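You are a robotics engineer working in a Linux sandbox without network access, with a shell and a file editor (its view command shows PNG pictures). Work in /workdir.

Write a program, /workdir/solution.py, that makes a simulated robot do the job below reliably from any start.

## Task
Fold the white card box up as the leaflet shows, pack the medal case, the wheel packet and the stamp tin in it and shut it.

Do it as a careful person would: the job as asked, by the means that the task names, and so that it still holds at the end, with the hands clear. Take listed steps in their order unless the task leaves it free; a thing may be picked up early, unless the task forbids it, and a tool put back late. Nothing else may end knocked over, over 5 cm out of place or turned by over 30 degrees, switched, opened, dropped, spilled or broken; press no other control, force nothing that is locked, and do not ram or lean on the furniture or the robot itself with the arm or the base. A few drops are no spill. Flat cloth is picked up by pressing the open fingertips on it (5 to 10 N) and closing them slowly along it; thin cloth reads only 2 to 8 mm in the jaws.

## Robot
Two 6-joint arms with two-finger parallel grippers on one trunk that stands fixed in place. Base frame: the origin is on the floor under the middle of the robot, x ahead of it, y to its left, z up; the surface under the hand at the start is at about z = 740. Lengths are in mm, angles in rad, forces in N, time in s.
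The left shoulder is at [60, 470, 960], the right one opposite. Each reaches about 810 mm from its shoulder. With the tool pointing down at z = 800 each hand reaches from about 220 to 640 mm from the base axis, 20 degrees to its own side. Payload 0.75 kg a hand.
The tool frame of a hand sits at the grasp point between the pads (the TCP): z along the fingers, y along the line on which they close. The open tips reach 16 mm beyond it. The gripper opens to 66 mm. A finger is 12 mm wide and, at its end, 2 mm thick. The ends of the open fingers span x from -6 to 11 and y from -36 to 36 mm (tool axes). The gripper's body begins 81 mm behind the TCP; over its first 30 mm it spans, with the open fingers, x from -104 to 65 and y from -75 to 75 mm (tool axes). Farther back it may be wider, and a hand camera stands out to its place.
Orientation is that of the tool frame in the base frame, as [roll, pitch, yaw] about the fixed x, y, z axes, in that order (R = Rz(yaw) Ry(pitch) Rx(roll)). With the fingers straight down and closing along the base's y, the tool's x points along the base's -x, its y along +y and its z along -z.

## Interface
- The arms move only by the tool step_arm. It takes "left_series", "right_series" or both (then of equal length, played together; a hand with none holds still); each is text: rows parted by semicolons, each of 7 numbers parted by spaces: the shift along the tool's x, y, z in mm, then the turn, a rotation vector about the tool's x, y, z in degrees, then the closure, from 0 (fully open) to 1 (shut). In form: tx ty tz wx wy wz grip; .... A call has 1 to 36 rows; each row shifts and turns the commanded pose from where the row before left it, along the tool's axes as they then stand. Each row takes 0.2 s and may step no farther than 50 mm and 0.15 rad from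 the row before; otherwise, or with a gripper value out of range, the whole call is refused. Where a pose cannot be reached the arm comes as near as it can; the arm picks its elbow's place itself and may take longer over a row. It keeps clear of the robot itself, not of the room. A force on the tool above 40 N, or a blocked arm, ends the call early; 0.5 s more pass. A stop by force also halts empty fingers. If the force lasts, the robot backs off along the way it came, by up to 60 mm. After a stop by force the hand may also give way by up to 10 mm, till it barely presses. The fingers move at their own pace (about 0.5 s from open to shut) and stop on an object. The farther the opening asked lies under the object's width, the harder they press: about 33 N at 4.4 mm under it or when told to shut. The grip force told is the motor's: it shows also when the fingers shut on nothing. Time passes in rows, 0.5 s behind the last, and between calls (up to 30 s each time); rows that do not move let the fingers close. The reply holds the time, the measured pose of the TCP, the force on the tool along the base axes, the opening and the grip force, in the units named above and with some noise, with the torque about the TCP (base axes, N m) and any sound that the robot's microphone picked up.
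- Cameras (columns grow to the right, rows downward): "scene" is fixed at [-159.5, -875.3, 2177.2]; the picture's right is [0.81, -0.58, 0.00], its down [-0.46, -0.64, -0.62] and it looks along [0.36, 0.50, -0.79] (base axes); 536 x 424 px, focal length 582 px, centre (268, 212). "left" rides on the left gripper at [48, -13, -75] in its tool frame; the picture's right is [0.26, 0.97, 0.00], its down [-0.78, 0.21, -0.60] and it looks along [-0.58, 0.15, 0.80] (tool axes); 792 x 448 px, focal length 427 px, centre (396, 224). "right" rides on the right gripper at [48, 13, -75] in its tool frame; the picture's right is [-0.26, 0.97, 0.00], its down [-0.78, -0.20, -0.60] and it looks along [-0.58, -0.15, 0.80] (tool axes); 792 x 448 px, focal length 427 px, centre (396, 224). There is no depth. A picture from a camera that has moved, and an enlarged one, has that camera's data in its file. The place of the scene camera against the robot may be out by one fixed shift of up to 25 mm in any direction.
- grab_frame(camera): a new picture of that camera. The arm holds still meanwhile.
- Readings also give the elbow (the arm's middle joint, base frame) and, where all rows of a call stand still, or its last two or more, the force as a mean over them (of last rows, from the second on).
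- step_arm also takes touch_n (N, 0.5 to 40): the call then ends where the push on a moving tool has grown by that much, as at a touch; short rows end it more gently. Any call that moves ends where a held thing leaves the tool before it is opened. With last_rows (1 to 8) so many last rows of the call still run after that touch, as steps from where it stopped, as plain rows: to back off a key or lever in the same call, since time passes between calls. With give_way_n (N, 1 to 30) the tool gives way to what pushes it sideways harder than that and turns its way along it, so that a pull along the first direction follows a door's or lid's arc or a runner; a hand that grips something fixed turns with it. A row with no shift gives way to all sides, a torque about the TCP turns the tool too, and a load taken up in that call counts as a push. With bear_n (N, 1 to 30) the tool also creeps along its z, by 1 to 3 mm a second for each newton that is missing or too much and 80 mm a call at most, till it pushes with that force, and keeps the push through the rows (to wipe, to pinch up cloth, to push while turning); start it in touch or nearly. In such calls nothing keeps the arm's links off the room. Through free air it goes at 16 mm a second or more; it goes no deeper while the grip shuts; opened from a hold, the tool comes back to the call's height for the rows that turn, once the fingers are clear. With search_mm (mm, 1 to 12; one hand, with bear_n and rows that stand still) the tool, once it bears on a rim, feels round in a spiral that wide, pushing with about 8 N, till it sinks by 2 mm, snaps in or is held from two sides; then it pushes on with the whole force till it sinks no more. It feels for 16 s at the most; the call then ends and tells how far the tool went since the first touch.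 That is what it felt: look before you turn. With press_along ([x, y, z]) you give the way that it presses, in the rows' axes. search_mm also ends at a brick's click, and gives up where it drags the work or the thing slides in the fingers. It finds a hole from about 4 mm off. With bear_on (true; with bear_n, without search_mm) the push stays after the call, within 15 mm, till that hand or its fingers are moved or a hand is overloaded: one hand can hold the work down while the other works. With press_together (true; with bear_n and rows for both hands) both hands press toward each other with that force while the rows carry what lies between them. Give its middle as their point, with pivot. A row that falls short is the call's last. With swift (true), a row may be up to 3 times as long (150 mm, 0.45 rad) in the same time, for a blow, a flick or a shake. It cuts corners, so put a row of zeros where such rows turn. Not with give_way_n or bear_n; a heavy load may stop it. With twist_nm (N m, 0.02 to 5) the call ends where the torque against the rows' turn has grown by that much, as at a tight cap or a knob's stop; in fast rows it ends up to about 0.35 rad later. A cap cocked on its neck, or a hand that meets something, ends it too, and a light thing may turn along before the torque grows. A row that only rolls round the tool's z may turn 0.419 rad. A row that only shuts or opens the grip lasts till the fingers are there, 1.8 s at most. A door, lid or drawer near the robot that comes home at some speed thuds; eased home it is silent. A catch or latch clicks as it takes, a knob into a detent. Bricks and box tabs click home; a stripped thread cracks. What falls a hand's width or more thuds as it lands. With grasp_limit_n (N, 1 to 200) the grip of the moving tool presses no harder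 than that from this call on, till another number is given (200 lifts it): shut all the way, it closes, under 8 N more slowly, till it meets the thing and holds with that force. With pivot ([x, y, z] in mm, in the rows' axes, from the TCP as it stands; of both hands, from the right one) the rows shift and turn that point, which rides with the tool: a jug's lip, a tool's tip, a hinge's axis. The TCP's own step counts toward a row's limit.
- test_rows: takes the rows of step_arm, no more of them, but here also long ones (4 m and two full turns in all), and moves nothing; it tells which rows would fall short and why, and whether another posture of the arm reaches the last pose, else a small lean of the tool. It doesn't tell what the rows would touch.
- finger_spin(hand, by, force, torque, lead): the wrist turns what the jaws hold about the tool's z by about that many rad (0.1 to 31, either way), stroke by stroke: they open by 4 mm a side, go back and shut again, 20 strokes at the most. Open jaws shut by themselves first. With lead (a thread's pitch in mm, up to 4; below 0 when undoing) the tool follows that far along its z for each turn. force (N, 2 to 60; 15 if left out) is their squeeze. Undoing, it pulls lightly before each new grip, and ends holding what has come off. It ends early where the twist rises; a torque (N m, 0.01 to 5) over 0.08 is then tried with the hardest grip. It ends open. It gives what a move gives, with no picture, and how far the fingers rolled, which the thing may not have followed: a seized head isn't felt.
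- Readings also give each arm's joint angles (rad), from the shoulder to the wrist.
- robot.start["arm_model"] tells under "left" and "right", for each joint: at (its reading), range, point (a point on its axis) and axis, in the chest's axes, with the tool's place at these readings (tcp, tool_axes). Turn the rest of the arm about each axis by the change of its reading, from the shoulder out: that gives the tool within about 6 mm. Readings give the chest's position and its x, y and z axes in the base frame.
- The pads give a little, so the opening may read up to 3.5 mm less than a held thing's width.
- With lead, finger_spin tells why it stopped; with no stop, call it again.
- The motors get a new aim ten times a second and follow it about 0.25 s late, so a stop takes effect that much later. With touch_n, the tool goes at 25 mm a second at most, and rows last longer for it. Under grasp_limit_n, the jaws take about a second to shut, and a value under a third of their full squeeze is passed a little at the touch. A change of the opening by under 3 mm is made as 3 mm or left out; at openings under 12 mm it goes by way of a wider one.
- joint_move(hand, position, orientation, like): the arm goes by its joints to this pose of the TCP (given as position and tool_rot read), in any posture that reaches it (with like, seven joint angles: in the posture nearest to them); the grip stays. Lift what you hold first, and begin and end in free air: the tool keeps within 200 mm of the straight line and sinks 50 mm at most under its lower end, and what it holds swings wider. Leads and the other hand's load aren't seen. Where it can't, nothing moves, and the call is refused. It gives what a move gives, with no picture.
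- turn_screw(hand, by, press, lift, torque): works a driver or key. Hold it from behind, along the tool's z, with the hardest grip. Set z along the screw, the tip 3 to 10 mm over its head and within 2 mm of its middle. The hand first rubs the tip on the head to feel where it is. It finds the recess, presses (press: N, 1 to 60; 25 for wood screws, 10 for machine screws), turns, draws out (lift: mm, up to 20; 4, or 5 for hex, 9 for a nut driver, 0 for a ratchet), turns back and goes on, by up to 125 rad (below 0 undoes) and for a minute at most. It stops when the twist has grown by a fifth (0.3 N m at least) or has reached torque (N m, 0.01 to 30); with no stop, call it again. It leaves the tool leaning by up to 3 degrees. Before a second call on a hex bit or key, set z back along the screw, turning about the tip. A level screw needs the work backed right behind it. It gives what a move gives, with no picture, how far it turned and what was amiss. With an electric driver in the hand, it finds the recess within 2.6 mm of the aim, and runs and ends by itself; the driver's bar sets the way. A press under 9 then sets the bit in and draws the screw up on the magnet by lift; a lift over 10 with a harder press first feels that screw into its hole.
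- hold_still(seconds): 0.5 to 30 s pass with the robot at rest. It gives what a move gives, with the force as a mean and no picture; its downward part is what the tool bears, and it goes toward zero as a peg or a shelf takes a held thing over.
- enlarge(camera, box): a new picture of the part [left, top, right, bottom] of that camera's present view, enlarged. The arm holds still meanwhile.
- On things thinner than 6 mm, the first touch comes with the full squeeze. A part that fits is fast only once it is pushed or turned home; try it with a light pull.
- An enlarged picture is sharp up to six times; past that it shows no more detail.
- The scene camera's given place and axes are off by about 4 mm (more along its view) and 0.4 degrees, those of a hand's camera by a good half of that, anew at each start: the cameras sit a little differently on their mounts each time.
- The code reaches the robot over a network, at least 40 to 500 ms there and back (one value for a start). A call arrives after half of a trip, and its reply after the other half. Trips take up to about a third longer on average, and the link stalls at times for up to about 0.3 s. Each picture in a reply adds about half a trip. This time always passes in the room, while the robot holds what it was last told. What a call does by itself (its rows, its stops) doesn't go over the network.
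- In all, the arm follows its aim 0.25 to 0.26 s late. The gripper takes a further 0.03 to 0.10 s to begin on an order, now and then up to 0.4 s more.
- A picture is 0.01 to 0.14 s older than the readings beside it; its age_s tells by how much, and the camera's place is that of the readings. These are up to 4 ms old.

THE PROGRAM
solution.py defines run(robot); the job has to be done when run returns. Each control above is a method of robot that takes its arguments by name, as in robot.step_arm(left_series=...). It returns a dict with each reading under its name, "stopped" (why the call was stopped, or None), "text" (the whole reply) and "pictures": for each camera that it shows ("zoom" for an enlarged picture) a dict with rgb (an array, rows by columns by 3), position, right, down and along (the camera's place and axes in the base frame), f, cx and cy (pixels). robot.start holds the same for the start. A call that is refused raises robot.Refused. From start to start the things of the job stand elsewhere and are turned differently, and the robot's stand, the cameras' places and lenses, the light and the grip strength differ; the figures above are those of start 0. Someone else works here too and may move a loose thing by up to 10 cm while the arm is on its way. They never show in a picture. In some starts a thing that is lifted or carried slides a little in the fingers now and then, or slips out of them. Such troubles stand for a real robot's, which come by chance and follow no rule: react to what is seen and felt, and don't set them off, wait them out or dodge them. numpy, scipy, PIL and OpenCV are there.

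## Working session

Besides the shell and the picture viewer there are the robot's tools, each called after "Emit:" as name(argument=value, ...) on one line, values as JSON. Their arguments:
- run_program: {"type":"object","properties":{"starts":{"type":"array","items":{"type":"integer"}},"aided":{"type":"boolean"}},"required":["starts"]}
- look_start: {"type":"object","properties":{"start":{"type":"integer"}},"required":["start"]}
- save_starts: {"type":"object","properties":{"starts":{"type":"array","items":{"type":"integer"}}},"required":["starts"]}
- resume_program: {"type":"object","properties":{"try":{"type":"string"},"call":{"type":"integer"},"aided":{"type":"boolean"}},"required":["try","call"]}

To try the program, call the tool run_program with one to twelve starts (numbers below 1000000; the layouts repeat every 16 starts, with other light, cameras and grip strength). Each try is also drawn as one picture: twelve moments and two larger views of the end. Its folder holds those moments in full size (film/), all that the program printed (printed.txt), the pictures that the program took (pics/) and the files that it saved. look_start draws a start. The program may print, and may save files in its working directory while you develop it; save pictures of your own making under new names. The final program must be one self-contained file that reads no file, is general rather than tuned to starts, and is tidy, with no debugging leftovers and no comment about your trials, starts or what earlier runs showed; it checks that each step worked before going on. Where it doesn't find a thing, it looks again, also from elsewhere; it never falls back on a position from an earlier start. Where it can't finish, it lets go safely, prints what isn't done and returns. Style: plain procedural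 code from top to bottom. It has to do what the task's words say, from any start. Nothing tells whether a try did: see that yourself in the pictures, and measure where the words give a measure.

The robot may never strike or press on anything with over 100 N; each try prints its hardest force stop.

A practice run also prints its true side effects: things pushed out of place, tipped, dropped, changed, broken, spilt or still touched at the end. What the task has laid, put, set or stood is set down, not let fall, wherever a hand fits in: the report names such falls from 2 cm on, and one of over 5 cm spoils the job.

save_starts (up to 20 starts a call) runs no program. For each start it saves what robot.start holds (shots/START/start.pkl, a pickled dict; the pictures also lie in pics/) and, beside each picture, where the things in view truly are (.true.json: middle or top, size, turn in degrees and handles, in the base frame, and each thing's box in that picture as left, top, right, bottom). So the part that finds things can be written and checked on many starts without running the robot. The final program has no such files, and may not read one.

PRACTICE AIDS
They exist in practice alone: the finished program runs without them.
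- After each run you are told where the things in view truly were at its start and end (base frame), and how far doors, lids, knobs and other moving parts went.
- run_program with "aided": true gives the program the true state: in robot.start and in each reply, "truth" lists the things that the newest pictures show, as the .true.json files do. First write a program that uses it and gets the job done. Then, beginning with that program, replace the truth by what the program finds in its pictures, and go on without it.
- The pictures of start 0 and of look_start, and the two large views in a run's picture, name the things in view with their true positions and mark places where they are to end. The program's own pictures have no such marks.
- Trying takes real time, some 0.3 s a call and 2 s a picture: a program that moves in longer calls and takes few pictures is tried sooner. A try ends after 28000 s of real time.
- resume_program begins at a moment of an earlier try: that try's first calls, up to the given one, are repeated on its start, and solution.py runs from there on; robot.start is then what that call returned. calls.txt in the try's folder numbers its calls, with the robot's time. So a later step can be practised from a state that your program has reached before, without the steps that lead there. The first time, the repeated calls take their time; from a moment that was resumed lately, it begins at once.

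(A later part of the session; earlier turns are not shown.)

```bash
cd /workdir; cat src/g_look.py; cat dev/mk.sh dev/dry.py dev/dbg.py
```

```text
# ---------------------------------------------------------------- looking


def camera_pose(hand, target, distance, heading, tilt, roll=0.0):
    """Pose that aims the hand's camera at target; the fingers lean by tilt toward heading (rad)."""
    R = rot_z(heading) @ rot_y(-tilt) @ rot_z(roll) @ axes(-UP, Y)
    s = SIDE[hand]
    return target - R @ (distance * vec(-0.58, 0.15 * s, 0.80) + vec(48, -13 * s, -75)), R, 66.0, NO_PUSH


def aim_camera(hand, target, distance, heading):
    """Bring the hand's camera to look down at target, as nearly toward heading as it can."""
    options = [(6 * abs(turn) + 10 * abs(tilt + 0.05) + 0.04 * farther, (distance + farther, heading + turn, tilt))
               for turn in np.arange(-1.5, 1.6, 0.25) for tilt in (-0.35, -0.2, -0.05, 0.1, 0.25)
               for farther in (0, 50, 100)]
    shapes = [card_shape({})]
    option = choose(hand, options, lambda each: [(raised(camera_pose(hand, target, *each), height), shapes)
                                                 for height in (0, -35)], body_now(other_hand(hand)))[1]
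    if option is None:
        park(hand)
    else:
        travel(hand, camera_pose(hand, target, *option))


def view_of(hand, target, distance):
    """A picture of target by a hand's camera, from the side of that hand's shoulder."""
    way = target - shoulder(hand)
    aim_camera(hand, target, distance, np.arctan2(way[1], way[0]))
    wait(0.5)
    return take_view(hand)


def zoomed_scene(scene, centre, radius):
    """An enlarged scene picture of the space round centre."""
    uv = project(view_camera(scene), centre + radius * np.array([level(a) for a in range(0, 360, 30)]))
    low, high = np.maximum(uv.min(0), 0), np.minimum(uv.max(0), scene['rgb'].shape[1::-1])
    return take_view('scene', [int(v) for v in (*low, *high)])


def calibration_pose(hand, taken, rng):
    """A pose that shows the blank from a posture as unlike those already taken as may be."""
    R, origin = box_frame(state['box'])
    options = []
    for tries in range(6000):
        target = origin + R @ vec(rng.uniform(-40, 40), rng.uniform(-60, 200), 0)
        pose = camera_pose(hand, target, rng.uniform(260, 400 + tries / 30), rng.uniform(-np.pi, np.pi),
                           rng.uniform(0, 0.8), rng.uniform(-np.pi, np.pi))
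        (x, y, z), q = pose[0], inverse(hand, *pose[:2])
        if q is not None and q[4] > 0.35 and abs(q[3]) < 1.2 and abs(q[5]) < 2.3 and z > 880 and 270 < x < 470 \
                and SIDE[hand] * y > -150 and (pose[1] @ vec(-0.58, 0, 0.8))[2] < -0.72 + tries / 40000:
            unlike = min((np.linalg.norm((q - other) * [2, 2, 2, 1.5, 1.5, 0.7]) for other in taken), default=z)
            options.append((unlike, pose))
            if len(options) == 25:
                break
    if not options:
        raise Trouble('the %s hand cannot see the blank' % hand)
    return max(options, key=lambda each: each[0])[1]


def find_blank():
    """Find the flat blank in the scene picture, with the arms in other places if they hide it."""
    best = (0.0,)
    for x, y in ((330, 450), (250, 680), (300, 220)):
        for hand in HANDS:
            travel(hand, (vec(x, y * SIDE[hand], 1010), axes(-UP, Y), 66.0, NO_PUSH))
        scene = take_view('scene')
        box, score = search_blank(scene)
        best = max(best, (score, box, scene), key=lambda each: each[0])
        if score > 0.55:
            break
    if best[0] < 0.25:
        raise Trouble('the blank is not to be seen')
    state['box'] = best[1]
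    R, origin = box_frame(state['box'])
    return best[2], zoomed_scene(best[2], origin + R @ vec(0, 68, 0), 280)


def calibrate():
    """Find the errors of the cameras and of the joint readings from views of the flat blank; gives these views."""
    views, rng = list(find_blank()), np.random.default_rng(0)
    ties = [tie for tie in [match_flat(views[1], state['box'], 0.008)] if tie]
    for hand in HANDS:
        park(other_hand(hand))
        taken, matched = [], 0
        while matched < 7 and len(taken) < 12:
            travel(hand, calibration_pose(hand, taken, rng))
            taken.append(state['aim'][hand])
            wait(0.5)
            views.append(take_view(hand))
            tie = match_flat(views[-1], state['box'], 0.16 if matched < 2 else 0.06)
            if tie and adjust(ties + [tie]):
                ties.append(tie)
                matched += 1
                state['aim'] = {each: joints_now(each) for each in HANDS}
        if matched < 4:
            raise Trouble('the %s camera does not make out the blank' % hand)
    return views


def seek_good(name, views=()):
    """Find a good in these views, or else by looking where it last lay and then all over the table."""
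    last = state['goods'].pop(name, None)
    targets = ([] if last is None else [last[:3]]) + [vec(x, y, TABLE) for x in (470, 340, 600)
                                                      for y in (-400, 400, -150, 150)]
    best = max((find_good(view, name) for view in views), key=lambda each: each[1], default=(None, 0.0))
    if best[0] is not None:
        targets.insert(0, best[0][:3])
    while targets and best[1] < 0.8:
        target = targets.pop(0)
        hand = 'left' if target[1] > 0 else 'right'
        park(other_hand(hand))
        place, quality = find_good(view_of(hand, target, 360), name)
        if quality > best[1] + 0.02:
            best = place, quality
            targets.insert(0, place[:3])
    if best[1] < 0.45:
        raise Trouble('the %s is not to be seen' % name)
    state['goods'][name] = best[0]


def survey():
    """Calibrate, and find the blank, the leaflet, the goods and the free table."""
    views = calibrate()
    for hand in HANDS[::-1]:
        views += [view_of(hand, vec(x, y * SIDE[hand], TABLE), 450) for x, y in ((600, 110), (500, 450))]
    state['leaflet'] = find_leaflet(views)
    for name in GOODS:
        seek_good(name, views[-4:] + views[:1])
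    state['table'] = find_table(views)
    state['way'] = np.sign(np.cos(state['box'][2]))
    state['lid hand'], state['front hand'] = HANDS[::int(state['way'])]


def look(hands=None):
    """Measure anew where the box is and how it is folded."""
    R, origin = box_frame(state['box'])
    hands = hands or (state['lid hand'], state['front hand'])
    for hand in hands:
        end = 1 if hand == state['lid hand'] else -1
        aim_camera(hand, origin + R @ vec(0, 40 + 70 * end, 30), 380, state['box'][2] - end * np.pi / 2)
    if state['adrift'] and not state['holder']:
        anchor()
    wait(0.5)
    state['views'] = [take_view(hand) for hand in hands]
    fit_box(state['views'])
#!/bin/bash
# usage: mk.sh EXP.py [run_dir_prefix state_tag]
cd /workdir/dev; cat a_base.py b_model.py c_vision.py d_motion.py $(ls e_*.py f_*.py g_*.py 2>/dev/null) dbg.py > L.py
cp L.py ../solution.py
if [ -n "$2" ]; then python3 - "$2" "$3" >> ../solution.py <<'P'
import sys,glob,base64,zlib,pickle
d=glob.glob('/workdir/runs/'+sys.argv[1]+'*')[0]; b=open(d+'/state_%s.pkl'%sys.argv[2],'rb').read()
print('STATE=%r'%base64.b64encode(zlib.compress(b)).decode())
t=pickle.loads(b)['clock']
c=[l.split() for l in open(d+'/calls.txt')]; c=[l for l in c if len(l)>3 and l[3] in('step_arm','hold_still','joint_move')]
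m=min(c,key=lambda l:abs(float(l[1])-t)); print('resume',d.split('/')[-1],m,t,file=sys.stderr)
P
fi
cat "$1" >> ../solution.py; python3 -m py_compile ../solution.py
import sys,runpy,numpy as np,io,contextlib
from scipy.spatial.transform import Rotation as Ro
g=runpy.run_path('/workdir/solution.py'); G=g['run'].__globals__; state=G['state']
class Fake:
    class Refused(Exception): pass
    def __init__(s): s.start={}; s.t=0; s.pose=None
    def rep(s):
        if s.pose is None: s.pose={h:[state['command'][h][0].copy(),state['command'][h][1].copy(),state['opening'][h]] for h in('left','right')}
        r={'clock':s.t,'stopped':None,'text':'','truth':[{'name':'white card box','centre':[*state['box'][:2],0],'yaw':np.degrees(state['box'][2]),'tilt':0}]}
        for h,(p,R,o) in s.pose.items():
            q=G['inverse'](h,p,R,like=state['aim'][h],strict=False)
            r.update({h+'_position':list(p),h+'_tool_rot':list(Ro.from_matrix(R).as_euler('xyz')),h+'_ft_force':np.zeros(3),h+'_ft_torque':np.zeros(3),h+'_opening':o,h+'_finger_force':0,h+'_joint angles':list(np.insert(q,2,0))})
        return r
    def hold_still(s,seconds): s.t+=seconds; return s.rep()
    def step_arm(s,**k):
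        s.rep()
        for h in('left','right'):
            if h+'_series' in k:
                rows=np.array([[float(v) for v in r.split()] for r in k[h+'_series'].split(';')])
                assert len(rows)<=36 and np.linalg.norm(rows[:,:3],axis=1).max()<=50 and np.radians(np.linalg.norm(rows[:,3:6],axis=1)).max()<=.15,'refused'
                for r in rows:
                    p,R,_=s.pose[h]; s.pose[h]=[p+R@r[:3],R@G['rot'](np.radians(r[3:6])),66*(1-r[6])]
        s.t+=.2*len(rows)+.5
        return s.rep()
    def grab_frame(s,camera,box=None):
        p={'rgb':np.zeros((20,20,3),'u1'),'position':[0,0,2000],'right':[1,0,0],'down':[0,-1,0],'along':[0,0,-1],'f':500,'cx':10,'cy':10}
        return {'pictures':{camera:p,'zoom':p},'truth':[]}
    enlarge=grab_frame
import os; os.chdir('/tmp')
out=io.StringIO()
try:
    with contextlib.redirect_stdout(out): g['run'](Fake())
    print('dry ok', state['reply']['clock'])
except Exception as e:
    import traceback; print(out.getvalue()[-400:]); print(''.join(traceback.format_exc().splitlines(True)[-9:]))
if len(sys.argv)>1: print(out.getvalue())


import pickle, base64, time
np.set_printoptions(precision=2, suppress=True, linewidth=200)
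SHORT={'left side':'side-','right side':'side+','left front ear':'front ear-','right front ear':'front ear+','left back ear':'back ear-','right back ear':'back ear+','front wall':'front','wall top':'top','inner wall':'inner','back wall':'back','lid':'lid','left lid wing':'wing-','right lid wing':'wing+','lid flap':'flap'}
_calls=[0]
def truth():
    f={};b=None
    for t in state['reply'].get('truth',[]):
        if t['name']=='white card box': b=t
        elif 'now' in t: f[SHORT[t['name'][15:]]]=t['now']
    state.setdefault('seen',{}).update(f)
    return b,f
def say(tag,*hands):
    b,f=truth(); r=state['reply']; s='[%s] t=%.0f '%(tag,r['clock'])
    R,o=box_frame(state['box'])
    for h in hands:
        p,T=pose_now(h); pa,_=pose_aimed(h)
        s+='%s tip %s err %s F %s op %.0f sq %.0f| '%(h[0],np.round(R.T@(p+TIP*T[:,2]-o),1),np.round(R.T@(p-pa),1),np.round(R.T@r[h+'_ft_force']),r[h+'_opening'],r[h+'_finger_force'])
    if b: s+='box %s %s tilt %s '%([int(v) for v in b['centre']],int(b['yaw']),b['tilt'])
    s+=' '.join('%s=%d'%(k,round(v)) for k,v in sorted(f.items()) if abs(v)>=1)
    for l in r['text'].split('\n'):
        if 'sound' in l or 'heard' in l or 'click' in l: s+=' SOUND '+l
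    if r['stopped']: s+=' STOP '+r['stopped']
    print(s)
def save(tag):
    d={k:v for k,v in state.items() if k not in('robot','reply')}
    if 'scene' in d: d['scene']={k:(v if k not in('rgb','clear') else np.zeros(v.shape[:2],bool)) for k,v in d['scene'].items()}
    d['clock']=state['reply']['clock']
    pickle.dump(d,open('state_%s.pkl'%tag,'wb')); print('saved',tag,state['reply']['clock'])
def load(robot):
    import zlib
    state.update(pickle.loads(zlib.decompress(base64.b64decode(STATE)))); state['robot']=robot; state['reply']=robot.start; state.setdefault('push',{h:NO_PUSH for h in HANDS}); state.setdefault('goods',{}); state.setdefault('trim',{h:np.zeros(6) for h in HANDS}); state.setdefault('folds',{}); state.setdefault('leaflet',[(rot_z(0.127)@rot_y(0.26),vec(615,-35,740),vec(0,-200,0),vec(30,200,300))])
    if 'left_position' not in robot.start: state['reply']=robot.hold_still(seconds=0.5)
def go(hand,pose,**o):
    q=inverse(hand,pose[0],pose[1]); assert q is not None,('unreachable',hand,pose[0])
    return play({hand:swing_path(hand,q,pose[2])},**o)
def snap(radius=170,c=(0,0,0)):
    R,o=box_frame(state['box']); return zoomed_scene(o+R@vec(*c),radius)
def still(t=0.5): state['reply']=state['robot'].hold_still(seconds=t)
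def angles(tag,*h):
    if 'truth' in state['reply']: pass
    r=state['robot'].grab_frame(camera='scene'); still(); say(tag,*h)
LOG=[]
_play=play
def play(paths,**o):
    s=_play(paths,**o); r=state['reply']
    if s: print('  !stop t=%.0f'%r['clock'],s,[(h[0],boxF(h)) for h in paths])
    for l in r['text'].split('\n'):
        if any(w in l for w in('short','body','sound','heard','click')): print('  !t=%.0f'%r['clock'],l[:200])
    if not s:
        for h in paths:
            q=read_joints(h); LOG.append((h,q,inverse(h,*state['command'][h],like=q,strict=False),vec(*r[h+'_ft_force']),vec(*r[h+'_ft_torque'])))
    return s
def savelog(): pickle.dump(LOG,open('log.pkl','wb'))
def tipb(h,finger=0):
    R,o=box_frame(state['box']); p,T=pose_now(h); return R.T@(p+TIP*T[:,2]+finger*state['reply'][h+'_opening']/2*T[:,1]-o)
def tpoint(name,x,y):
    Q,t=panel_frames(truth()[1])[name]; return Q@vec(x,y,-1.5)+t
def boxF(h): return np.round(rot_z(-state['box'][2])@state['reply'][h+'_ft_force']).astype(int)
def true_box():
    b,f=truth(); return np.array(b['centre'][:2]),b['yaw']

def cheat():
    """take box pose and folds from the truth"""
    play({h:swing_path(h,park_joints(h)) for h in HANDS}); r=state['robot'].grab_frame(camera='scene'); state['reply']['truth']=r['truth']
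    b,f=truth(); state['folds']={**state['folds'],**state['seen'],**f}; state['seen']={}
    for t in state['reply']['truth']:
        n=SHORT.get(t['name'][15:],'')
        if 'ear' in n and 'side'+n[-1] not in f and abs(t['now'])<20: print('  (side%s~%.0f)'%(n[-1],np.degrees(np.arcsin(min(1,(t['centre'][2]-741.5)/24.5)))),end='')
    if b is not None:
        new=vec(*b['centre'][:2],np.radians(b['yaw']))
        lid=[t for t in state['reply']['truth'] if t['name']=='white card box lid']
        if lid and abs(state['folds'].get('back',0))<45:
            d=vec(*lid[0]['centre'][:2])-new[:2]; new[2]=wrap(np.arctan2(d[1],d[0])-np.pi/2)
        new=new+state.setdefault('offset',state['box']-new if not state['folds'].get('side+') else vec(1.3,-5.4,-0.010))
        if np.abs((new-state['box'])*[1,1,200]).max()>1.3: state['box']=new
    print('  box',np.round(state['box'][:2]),round(np.degrees(state['box'][2])),' '.join('%s=%.0f'%kv for kv in sorted(state['folds'].items()) if abs(kv[1])>.9))
def err(h):
    R,o=box_frame(state['box']); p,T=pose_now(h); pa,Ta=pose_aimed(h); return np.round(R.T@(p+TIP*T[:,2]-pa-TIP*Ta[:,2]),1)
def ff(*names): f=truth()[1]; return '/'.join('%.0f'%f[n] if n in f else '?' for n in names)
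W=('front','top','inner'); E=('side+','side-','front ear+','front ear-')
def opn(h): return '%.1f/%.0fN'%(state['reply'][h+'_opening'],state['reply'][h+'_finger_force'])
```

```bash
cd /workdir; cat dev/e_box.py dev/f_fold.py
```

```text
# ---------------------------------------------------------------- choosing postures that reach and keep clear

X, Y = vec(1, 0, 0), vec(0, 1, 0)
# The hand as balls (x, y, z, radius) in the tool frame; a finger's y counts from its pad.
PALM = np.array([[x, y, -83, 21] for x in (-21, 21) for y in (-59, -20, 20, 59)]
                + [[46, 0, -80, 24], [-62, 0, -113, 27], [-88, 0, -113, 27],
                   [0, 0, -125, 44], [0, 0, -165, 38], [0, 0, -200, 42]], float)
FINGER = np.array([[x, y, z, y] for xs, y, z in (((-3, 7), 6, -2), ((-7, 8), 8.5, -14), ((-9, 9), 11, -28),
                                                   ((-8, 8), 14, -46)) for x in xs], float)
PLATFORM = np.array([[-400, -600, 783], [175, 600, 833]], float)
GOODS = {'wheel packet': (95, 40, 20), 'stamp tin': (75, 46, 18), 'medal case': (54, 54, 20)}


def lean(degrees, heading):
    """The way the fingers point when they lean from straight down toward the level direction heading."""
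    a = np.radians(degrees)
    return np.sin(a) * heading - np.cos(a) * UP


def level(degrees):
    return vec(np.cos(np.radians(degrees)), np.sin(np.radians(degrees)), 0)


def at(tip, T, opening=0.0, push=NO_PUSH):
    """Pose with the middle between the finger tips at tip and tool axes T, all in the box frame."""
    R, origin = box_frame(state['box'])
    return origin + R @ (tip - TIP * T[:, 2]), R @ T, opening, R @ push


def pad_at(point, T, facing, opening, push=NO_PUSH):
    """Pose with the lowest corner of the pad that looks along facing at point."""
    corner = 3.5 - 5.5 * np.clip(T[2, 0] / 0.05, -1, 1)
    return at(point + np.sign(facing @ T[:, 1]) * opening / 2 * T[:, 1] - corner * T[:, 0], T, opening, push)


def balls(hand, q, opening):
    """The arm from the elbow on as balls (x, y, z, radius) in the base frame; the fingers come last."""
    p, R = forward(hand, q)
    finger = FINGER + [0, opening / 2, 0, 0]
    local = np.vstack([PALM, finger, finger * [1, -1, 1, 1]])
    elbow = shoulder(hand) + rot_z(-SIDE[hand] * q[0]) @ rot_y(q[1]) @ vec(60, 0, 300)
    arm = np.linspace(elbow, p - WRIST * R[:, 2], 6)[:-1]
    return np.vstack([np.c_[arm, np.full(5, 42.0)], np.c_[p + local[:, :3] @ R.T, local[:, 3]]])


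def block_gap(points, low, high):
    """Distance of points from a block."""
    return np.linalg.norm(np.maximum(np.maximum(low - points, points - high), 0), axis=-1)


def card_blocks(folds):
    """Each panel as a block in the base frame: its axes, its origin and two opposite corners."""
    R, origin = box_frame(state['box'])
    return {name: (R @ Q, origin + R @ t, np.r_[np.min(PANELS[name][3], 0), -CARD / 2],
                   np.r_[np.max(PANELS[name][3], 0), CARD / 2]) for name, (Q, t) in panel_frames(folds).items()}


def room_blocks():
    """The leaflet and the goods that lie about, as blocks."""
    blocks = [(rot_z(place[2]), vec(*place[:2], TABLE), -vec(*GOODS[name][:2], 0) / 2, vec(*GOODS[name]) / [2, 2, 1])
              for name, place in state['goods'].items()]
    return blocks + state['leaflet']


def tightness(body, card, other=None):
    """How many mm are lacking for the balls of an arm to be well clear of everything."""
    points, radii, solid = body[:, :3], body[:, 3], len(body) - 2 * len(FINGER)
    lack = [24 - np.min(block_gap(points, *PLATFORM) - radii), 12 - np.min((points[:, 2] - radii)[:solid] - TABLE)]
    for Q, t, low, high in card:
        gap = block_gap((points - t) @ Q, low, high) - radii
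        lack += [8 - gap[:solid].min(), -2 - gap[solid:].min()]
    for Q, t, low, high in room_blocks():
        lack.append((12 if high[2] > 50 else 4) - np.min(block_gap((points - t) @ Q, low, high) - radii))
    if other is not None:
        lack.append(22 - np.min(np.linalg.norm(points[:, None] - other[:, :3], axis=2) - radii[:, None] - other[:, 3]))
    return max(0.0, *lack)


def strain(q):
    """A cost for joints near their ends, an arm at full stretch and a wrist that is nearly straight."""
    margin = np.minimum(q - LIMITS[:, 0], LIMITS[:, 1] - q).min()
    return 60 * max(0, 0.25 - margin) + 30 * max(0, 0.85 - q[2]) + 60 * max(0, 0.4 - q[4]) \
        + 4 * max(0, abs(q[3]) - 1.3) + 0.3 * abs(q[5])


def judge(hand, steps, other=None, bound=np.inf):
    """Cost of a series of (pose, blocks of card) for a hand, and the balls that it sweeps."""
    cost, swept, q = 0.0, [], None
    for (p, R, opening, _), card in steps:
        before, q = q, inverse(hand, p, R, like=q)
        if q is None or (before is not None and np.abs(q - before).max() > 2.0):
            return np.inf, None
        swept.append(balls(hand, q, opening))
        cost = max(cost, strain(q) + 2 * tightness(swept[-1], card, other))
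        if cost >= bound:
            return np.inf, None
    return cost, np.vstack(swept)


def choose(hand, options, steps_of, other=None):
    """The best of the options (price, option): its cost, the option and the balls that it sweeps."""
    best = (np.inf, None, None)
    for price, option in sorted(options, key=lambda each: each[0]):
        if price >= best[0]:
            break
        cost, swept = judge(hand, steps_of(option), other, best[0] - price)
        if price + cost < best[0]:
            best = price + cost, option, swept
    return best


def other_hand(hand):
    return HANDS[1 - HANDS.index(hand)]


def standing(folds, but=()):
    """Blocks of the panels that stand off the table."""
    frames = panel_frames(folds)
    return [block for name, block in card_blocks(folds).items()
            if name not in but and (frames[name][0][2, 2] < 0.99 or frames[name][1][2] > 12 + CARD)]


def hold_pose(grip, height=CARD, push=NO_PUSH):
    spot, T = grip
    return at(spot + height * UP - (3.5 - 5.5 * np.clip(T[2, 0] / 0.05, -1, 1)) * T[:, 0], T, 56.0, push)


def hold_options(spots):
    return [(price + 0.04 * tilt, (spot, axes(lean(tilt, level(heading)), roll * level(heading + 90))))
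            for price, spot in spots for tilt in (10, 25, 40) for heading in range(0, 360, 30) for roll in (1, -1)]


def choose_hold(hand, spots, card, other):
    """How a hand can press the card to the table with both finger tips; spots are (price, place)."""
    return choose(hand, hold_options(spots), lambda grip: [(hold_pose(grip), card), (hold_pose(grip, 70), card)], other)


def both(step=3.0, **poses):
    """Move both hands at once, each through its own poses."""
    return play({hand: straight_path(hand, each, step) for hand, each in poses.items()})


def carried(pose, box, push=NO_PUSH):
    """A pose as it would be if the box took the hand along to the place box."""
    (R0, origin0), (R1, origin1) = box_frame(state['box']), box_frame(box)
    return origin1 + R1 @ R0.T @ (pose[0] - origin0), R1 @ R0.T @ pose[1], pose[2], pose[3] + push


def slide(goal, spots):
    """Press on the card with one hand and slide it to the place goal."""
    start, card = state['box'], standing(state['folds'])
    way = np.r_[(goal - start)[:2], wrap(goal[2] - start[2])]
    plans = [(*choose(hand, hold_options(spots), lambda grip: [
        (hold_pose(grip, 70), card), (hold_pose(grip), card), (carried(hold_pose(grip), start + way / 2), []),
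        (carried(hold_pose(grip), goal), []), (carried(hold_pose(grip, 70), goal), [])]), hand) for hand in HANDS]
    cost, grip, _, hand = min(plans, key=lambda plan: plan[0])
    print('slide', hand, cost, grip[0], grip[1][:, 2])
    go(hand, hold_pose(grip, 90))
    move(hand, hold_pose(grip, 10))
    trim(hand)
    move(hand, hold_pose(grip), hold_pose(grip, CARD, -9 * UP), step=3)
    (p0, R0), pressed = pose_now(hand), hold_pose(grip, CARD, -9 * UP)
    drag = 4 * np.r_[way[:2], 0] / max(10, np.linalg.norm(way[:2]))
    move(hand, *[carried(pressed, start + way * s, drag) for s in np.linspace(0.1, 1, 10)], step=6)
    p1, R1 = pose_now(hand)
    turn = rot_vector(R1 @ R0.T)[2]
    tips0, tips1 = p0 + TIP * R0[:, 2], p1 + TIP * R1[:, 2]
    state['box'] = np.r_[(tips1 + rot_z(turn) @ (box_frame(start)[1] - tips0))[:2], wrap(start[2] + turn)]
    move(hand, hold_pose(grip, CARD, -4 * UP), hold_pose(grip), hold_pose(grip, 90))


# ---------------------------------------------------------------- folding


def crease(name):
    """A flat panel's crease: a point on it, the way across the panel, the way along it, and the panel's length."""
    _, point, direction, outline = PANELS[name]
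    along = vec(*direction, 0)
    across = np.cross(UP, along)
    return vec(*point, CARD / 2), across, along, np.max((np.array(outline) - point) @ across[:2])


def outside(name, degrees, radius, shift):
    """A point on the outer face of a panel that hangs on a flat one, and the way in which the face moves there."""
    point, across, along, _ = crease(name)
    a = np.radians(degrees)
    radial, inward = np.cos(a) * across + np.sin(a) * UP, np.cos(a) * UP - np.sin(a) * across
    return point + shift * along + radius * radial - CARD / 2 * inward, radial, inward


def plan_raise(name, shifts, spots, folds, tilt=6):
    """The hands and their postures for raising a panel by its edge while the other hand holds the card down."""
    point, across, along, length = crease(name)
    stages = [(a, standing({**folds, name: a}, but=[name])) for a in (0, 50, 95, 140)]
    best = (np.inf,)
    for hand in HANDS:
        for price, shift in shifts:
            Q = rot(np.radians(tilt) * np.cross(UP, across))
            options = [(price + 0.08 * abs(side), axes(Q @ lean(side, along), roll * Q @ across))
                       for side in range(-45, 46, 9) for roll in (1, -1)]
            cost, T, swept = choose(hand, options, lambda T: [
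                (pad_at(outside(name, a, length, shift)[0] + 2 * UP, T, -across, 30.0), card) for a, card in stages])
            if cost < best[0]:
                aligned = [(0.2 * max(0, abs((spot - point) @ along - shift) - 15), spot) for spot in spots]
                extra, grip, _ = choose_hold(other_hand(hand), aligned, standing({**folds, name: 140}), swept)
                best = min(best, (cost + extra, hand, shift, T, grip), key=lambda each: each[0])
    return best


# Points on the edges of the shut fingers, from the middle of their tips.
SHUT = np.array([[np.interp(d, (0, 18, 42, 60), x), side * np.interp(d, (0, 18, 42, 60), (2, 12, 22, 28)), -d]
                 for x in ((-2, -9, -20, -22), (9, 13, 20, 22)) for side in (-1, 1) for d in range(0, 61, 3)])


def poke(folds, name, spot, T, face=-1):
    """Where the shut finger tips are when they touch a panel at spot, on its outer (-1) or inner face.

    Gives the place of the tips, the way into the face and the point of the panel that is really touched."""
    Q, t = panel_frames(folds)[name]
    fingers = vec(*spot, 0) + SHUT @ T.T @ Q
    depth = np.where(within(PANELS[name][3], fingers), -face * fingers[:, 2], -np.inf)
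    return Q @ vec(*spot, face * (CARD / 2 + depth.max())) + t, -face * Q[:, 2], fingers[depth.argmax(), :2]


def plan_push(name, angles, targets, spots, folds, face=-1):
    """The hands and their postures for pushing a panel through these angles with shut finger tips."""
    stages = [({**folds, name: a}, standing({**folds, name: a}, but=[name])) for a in angles]
    best = (np.inf,)
    for hand in HANDS:
        for target in targets:
            options = []
            for tilt, heading, turn in np.ndindex(3, 12, 8):
                T = axes(lean(15 + 14 * tilt, level(30 * heading)), level(45 * turn))
                pokes = [poke(each, name, target, T, face) for each, _ in stages]
                astray = [np.linalg.norm(touched - target) for _, _, touched in pokes]
                options.append((0.3 * max(astray) + 0.3 * astray[-1] + tilt, (T, pokes)))
            cost, choice, swept = choose(hand, options, lambda option: [
                (at(tip, option[0]), card) for (tip, _, _), (_, card) in zip(option[1], stages)])
            if cost < best[0]:
                T, pokes = choice
                point, inward, _ = pokes[len(pokes) // 2]
                aligned = [(0.1 * max(0, abs(np.cross(inward, spot - point)[2]) - 15), spot) for spot in spots]
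                card = standing(stages[0][0]) + standing(stages[-1][0])
                extra, grip, _ = choose_hold(other_hand(hand), aligned, card, swept)
                best = min(best, (cost + extra, hand, target, T, grip), key=lambda each: each[0])
    return best
```

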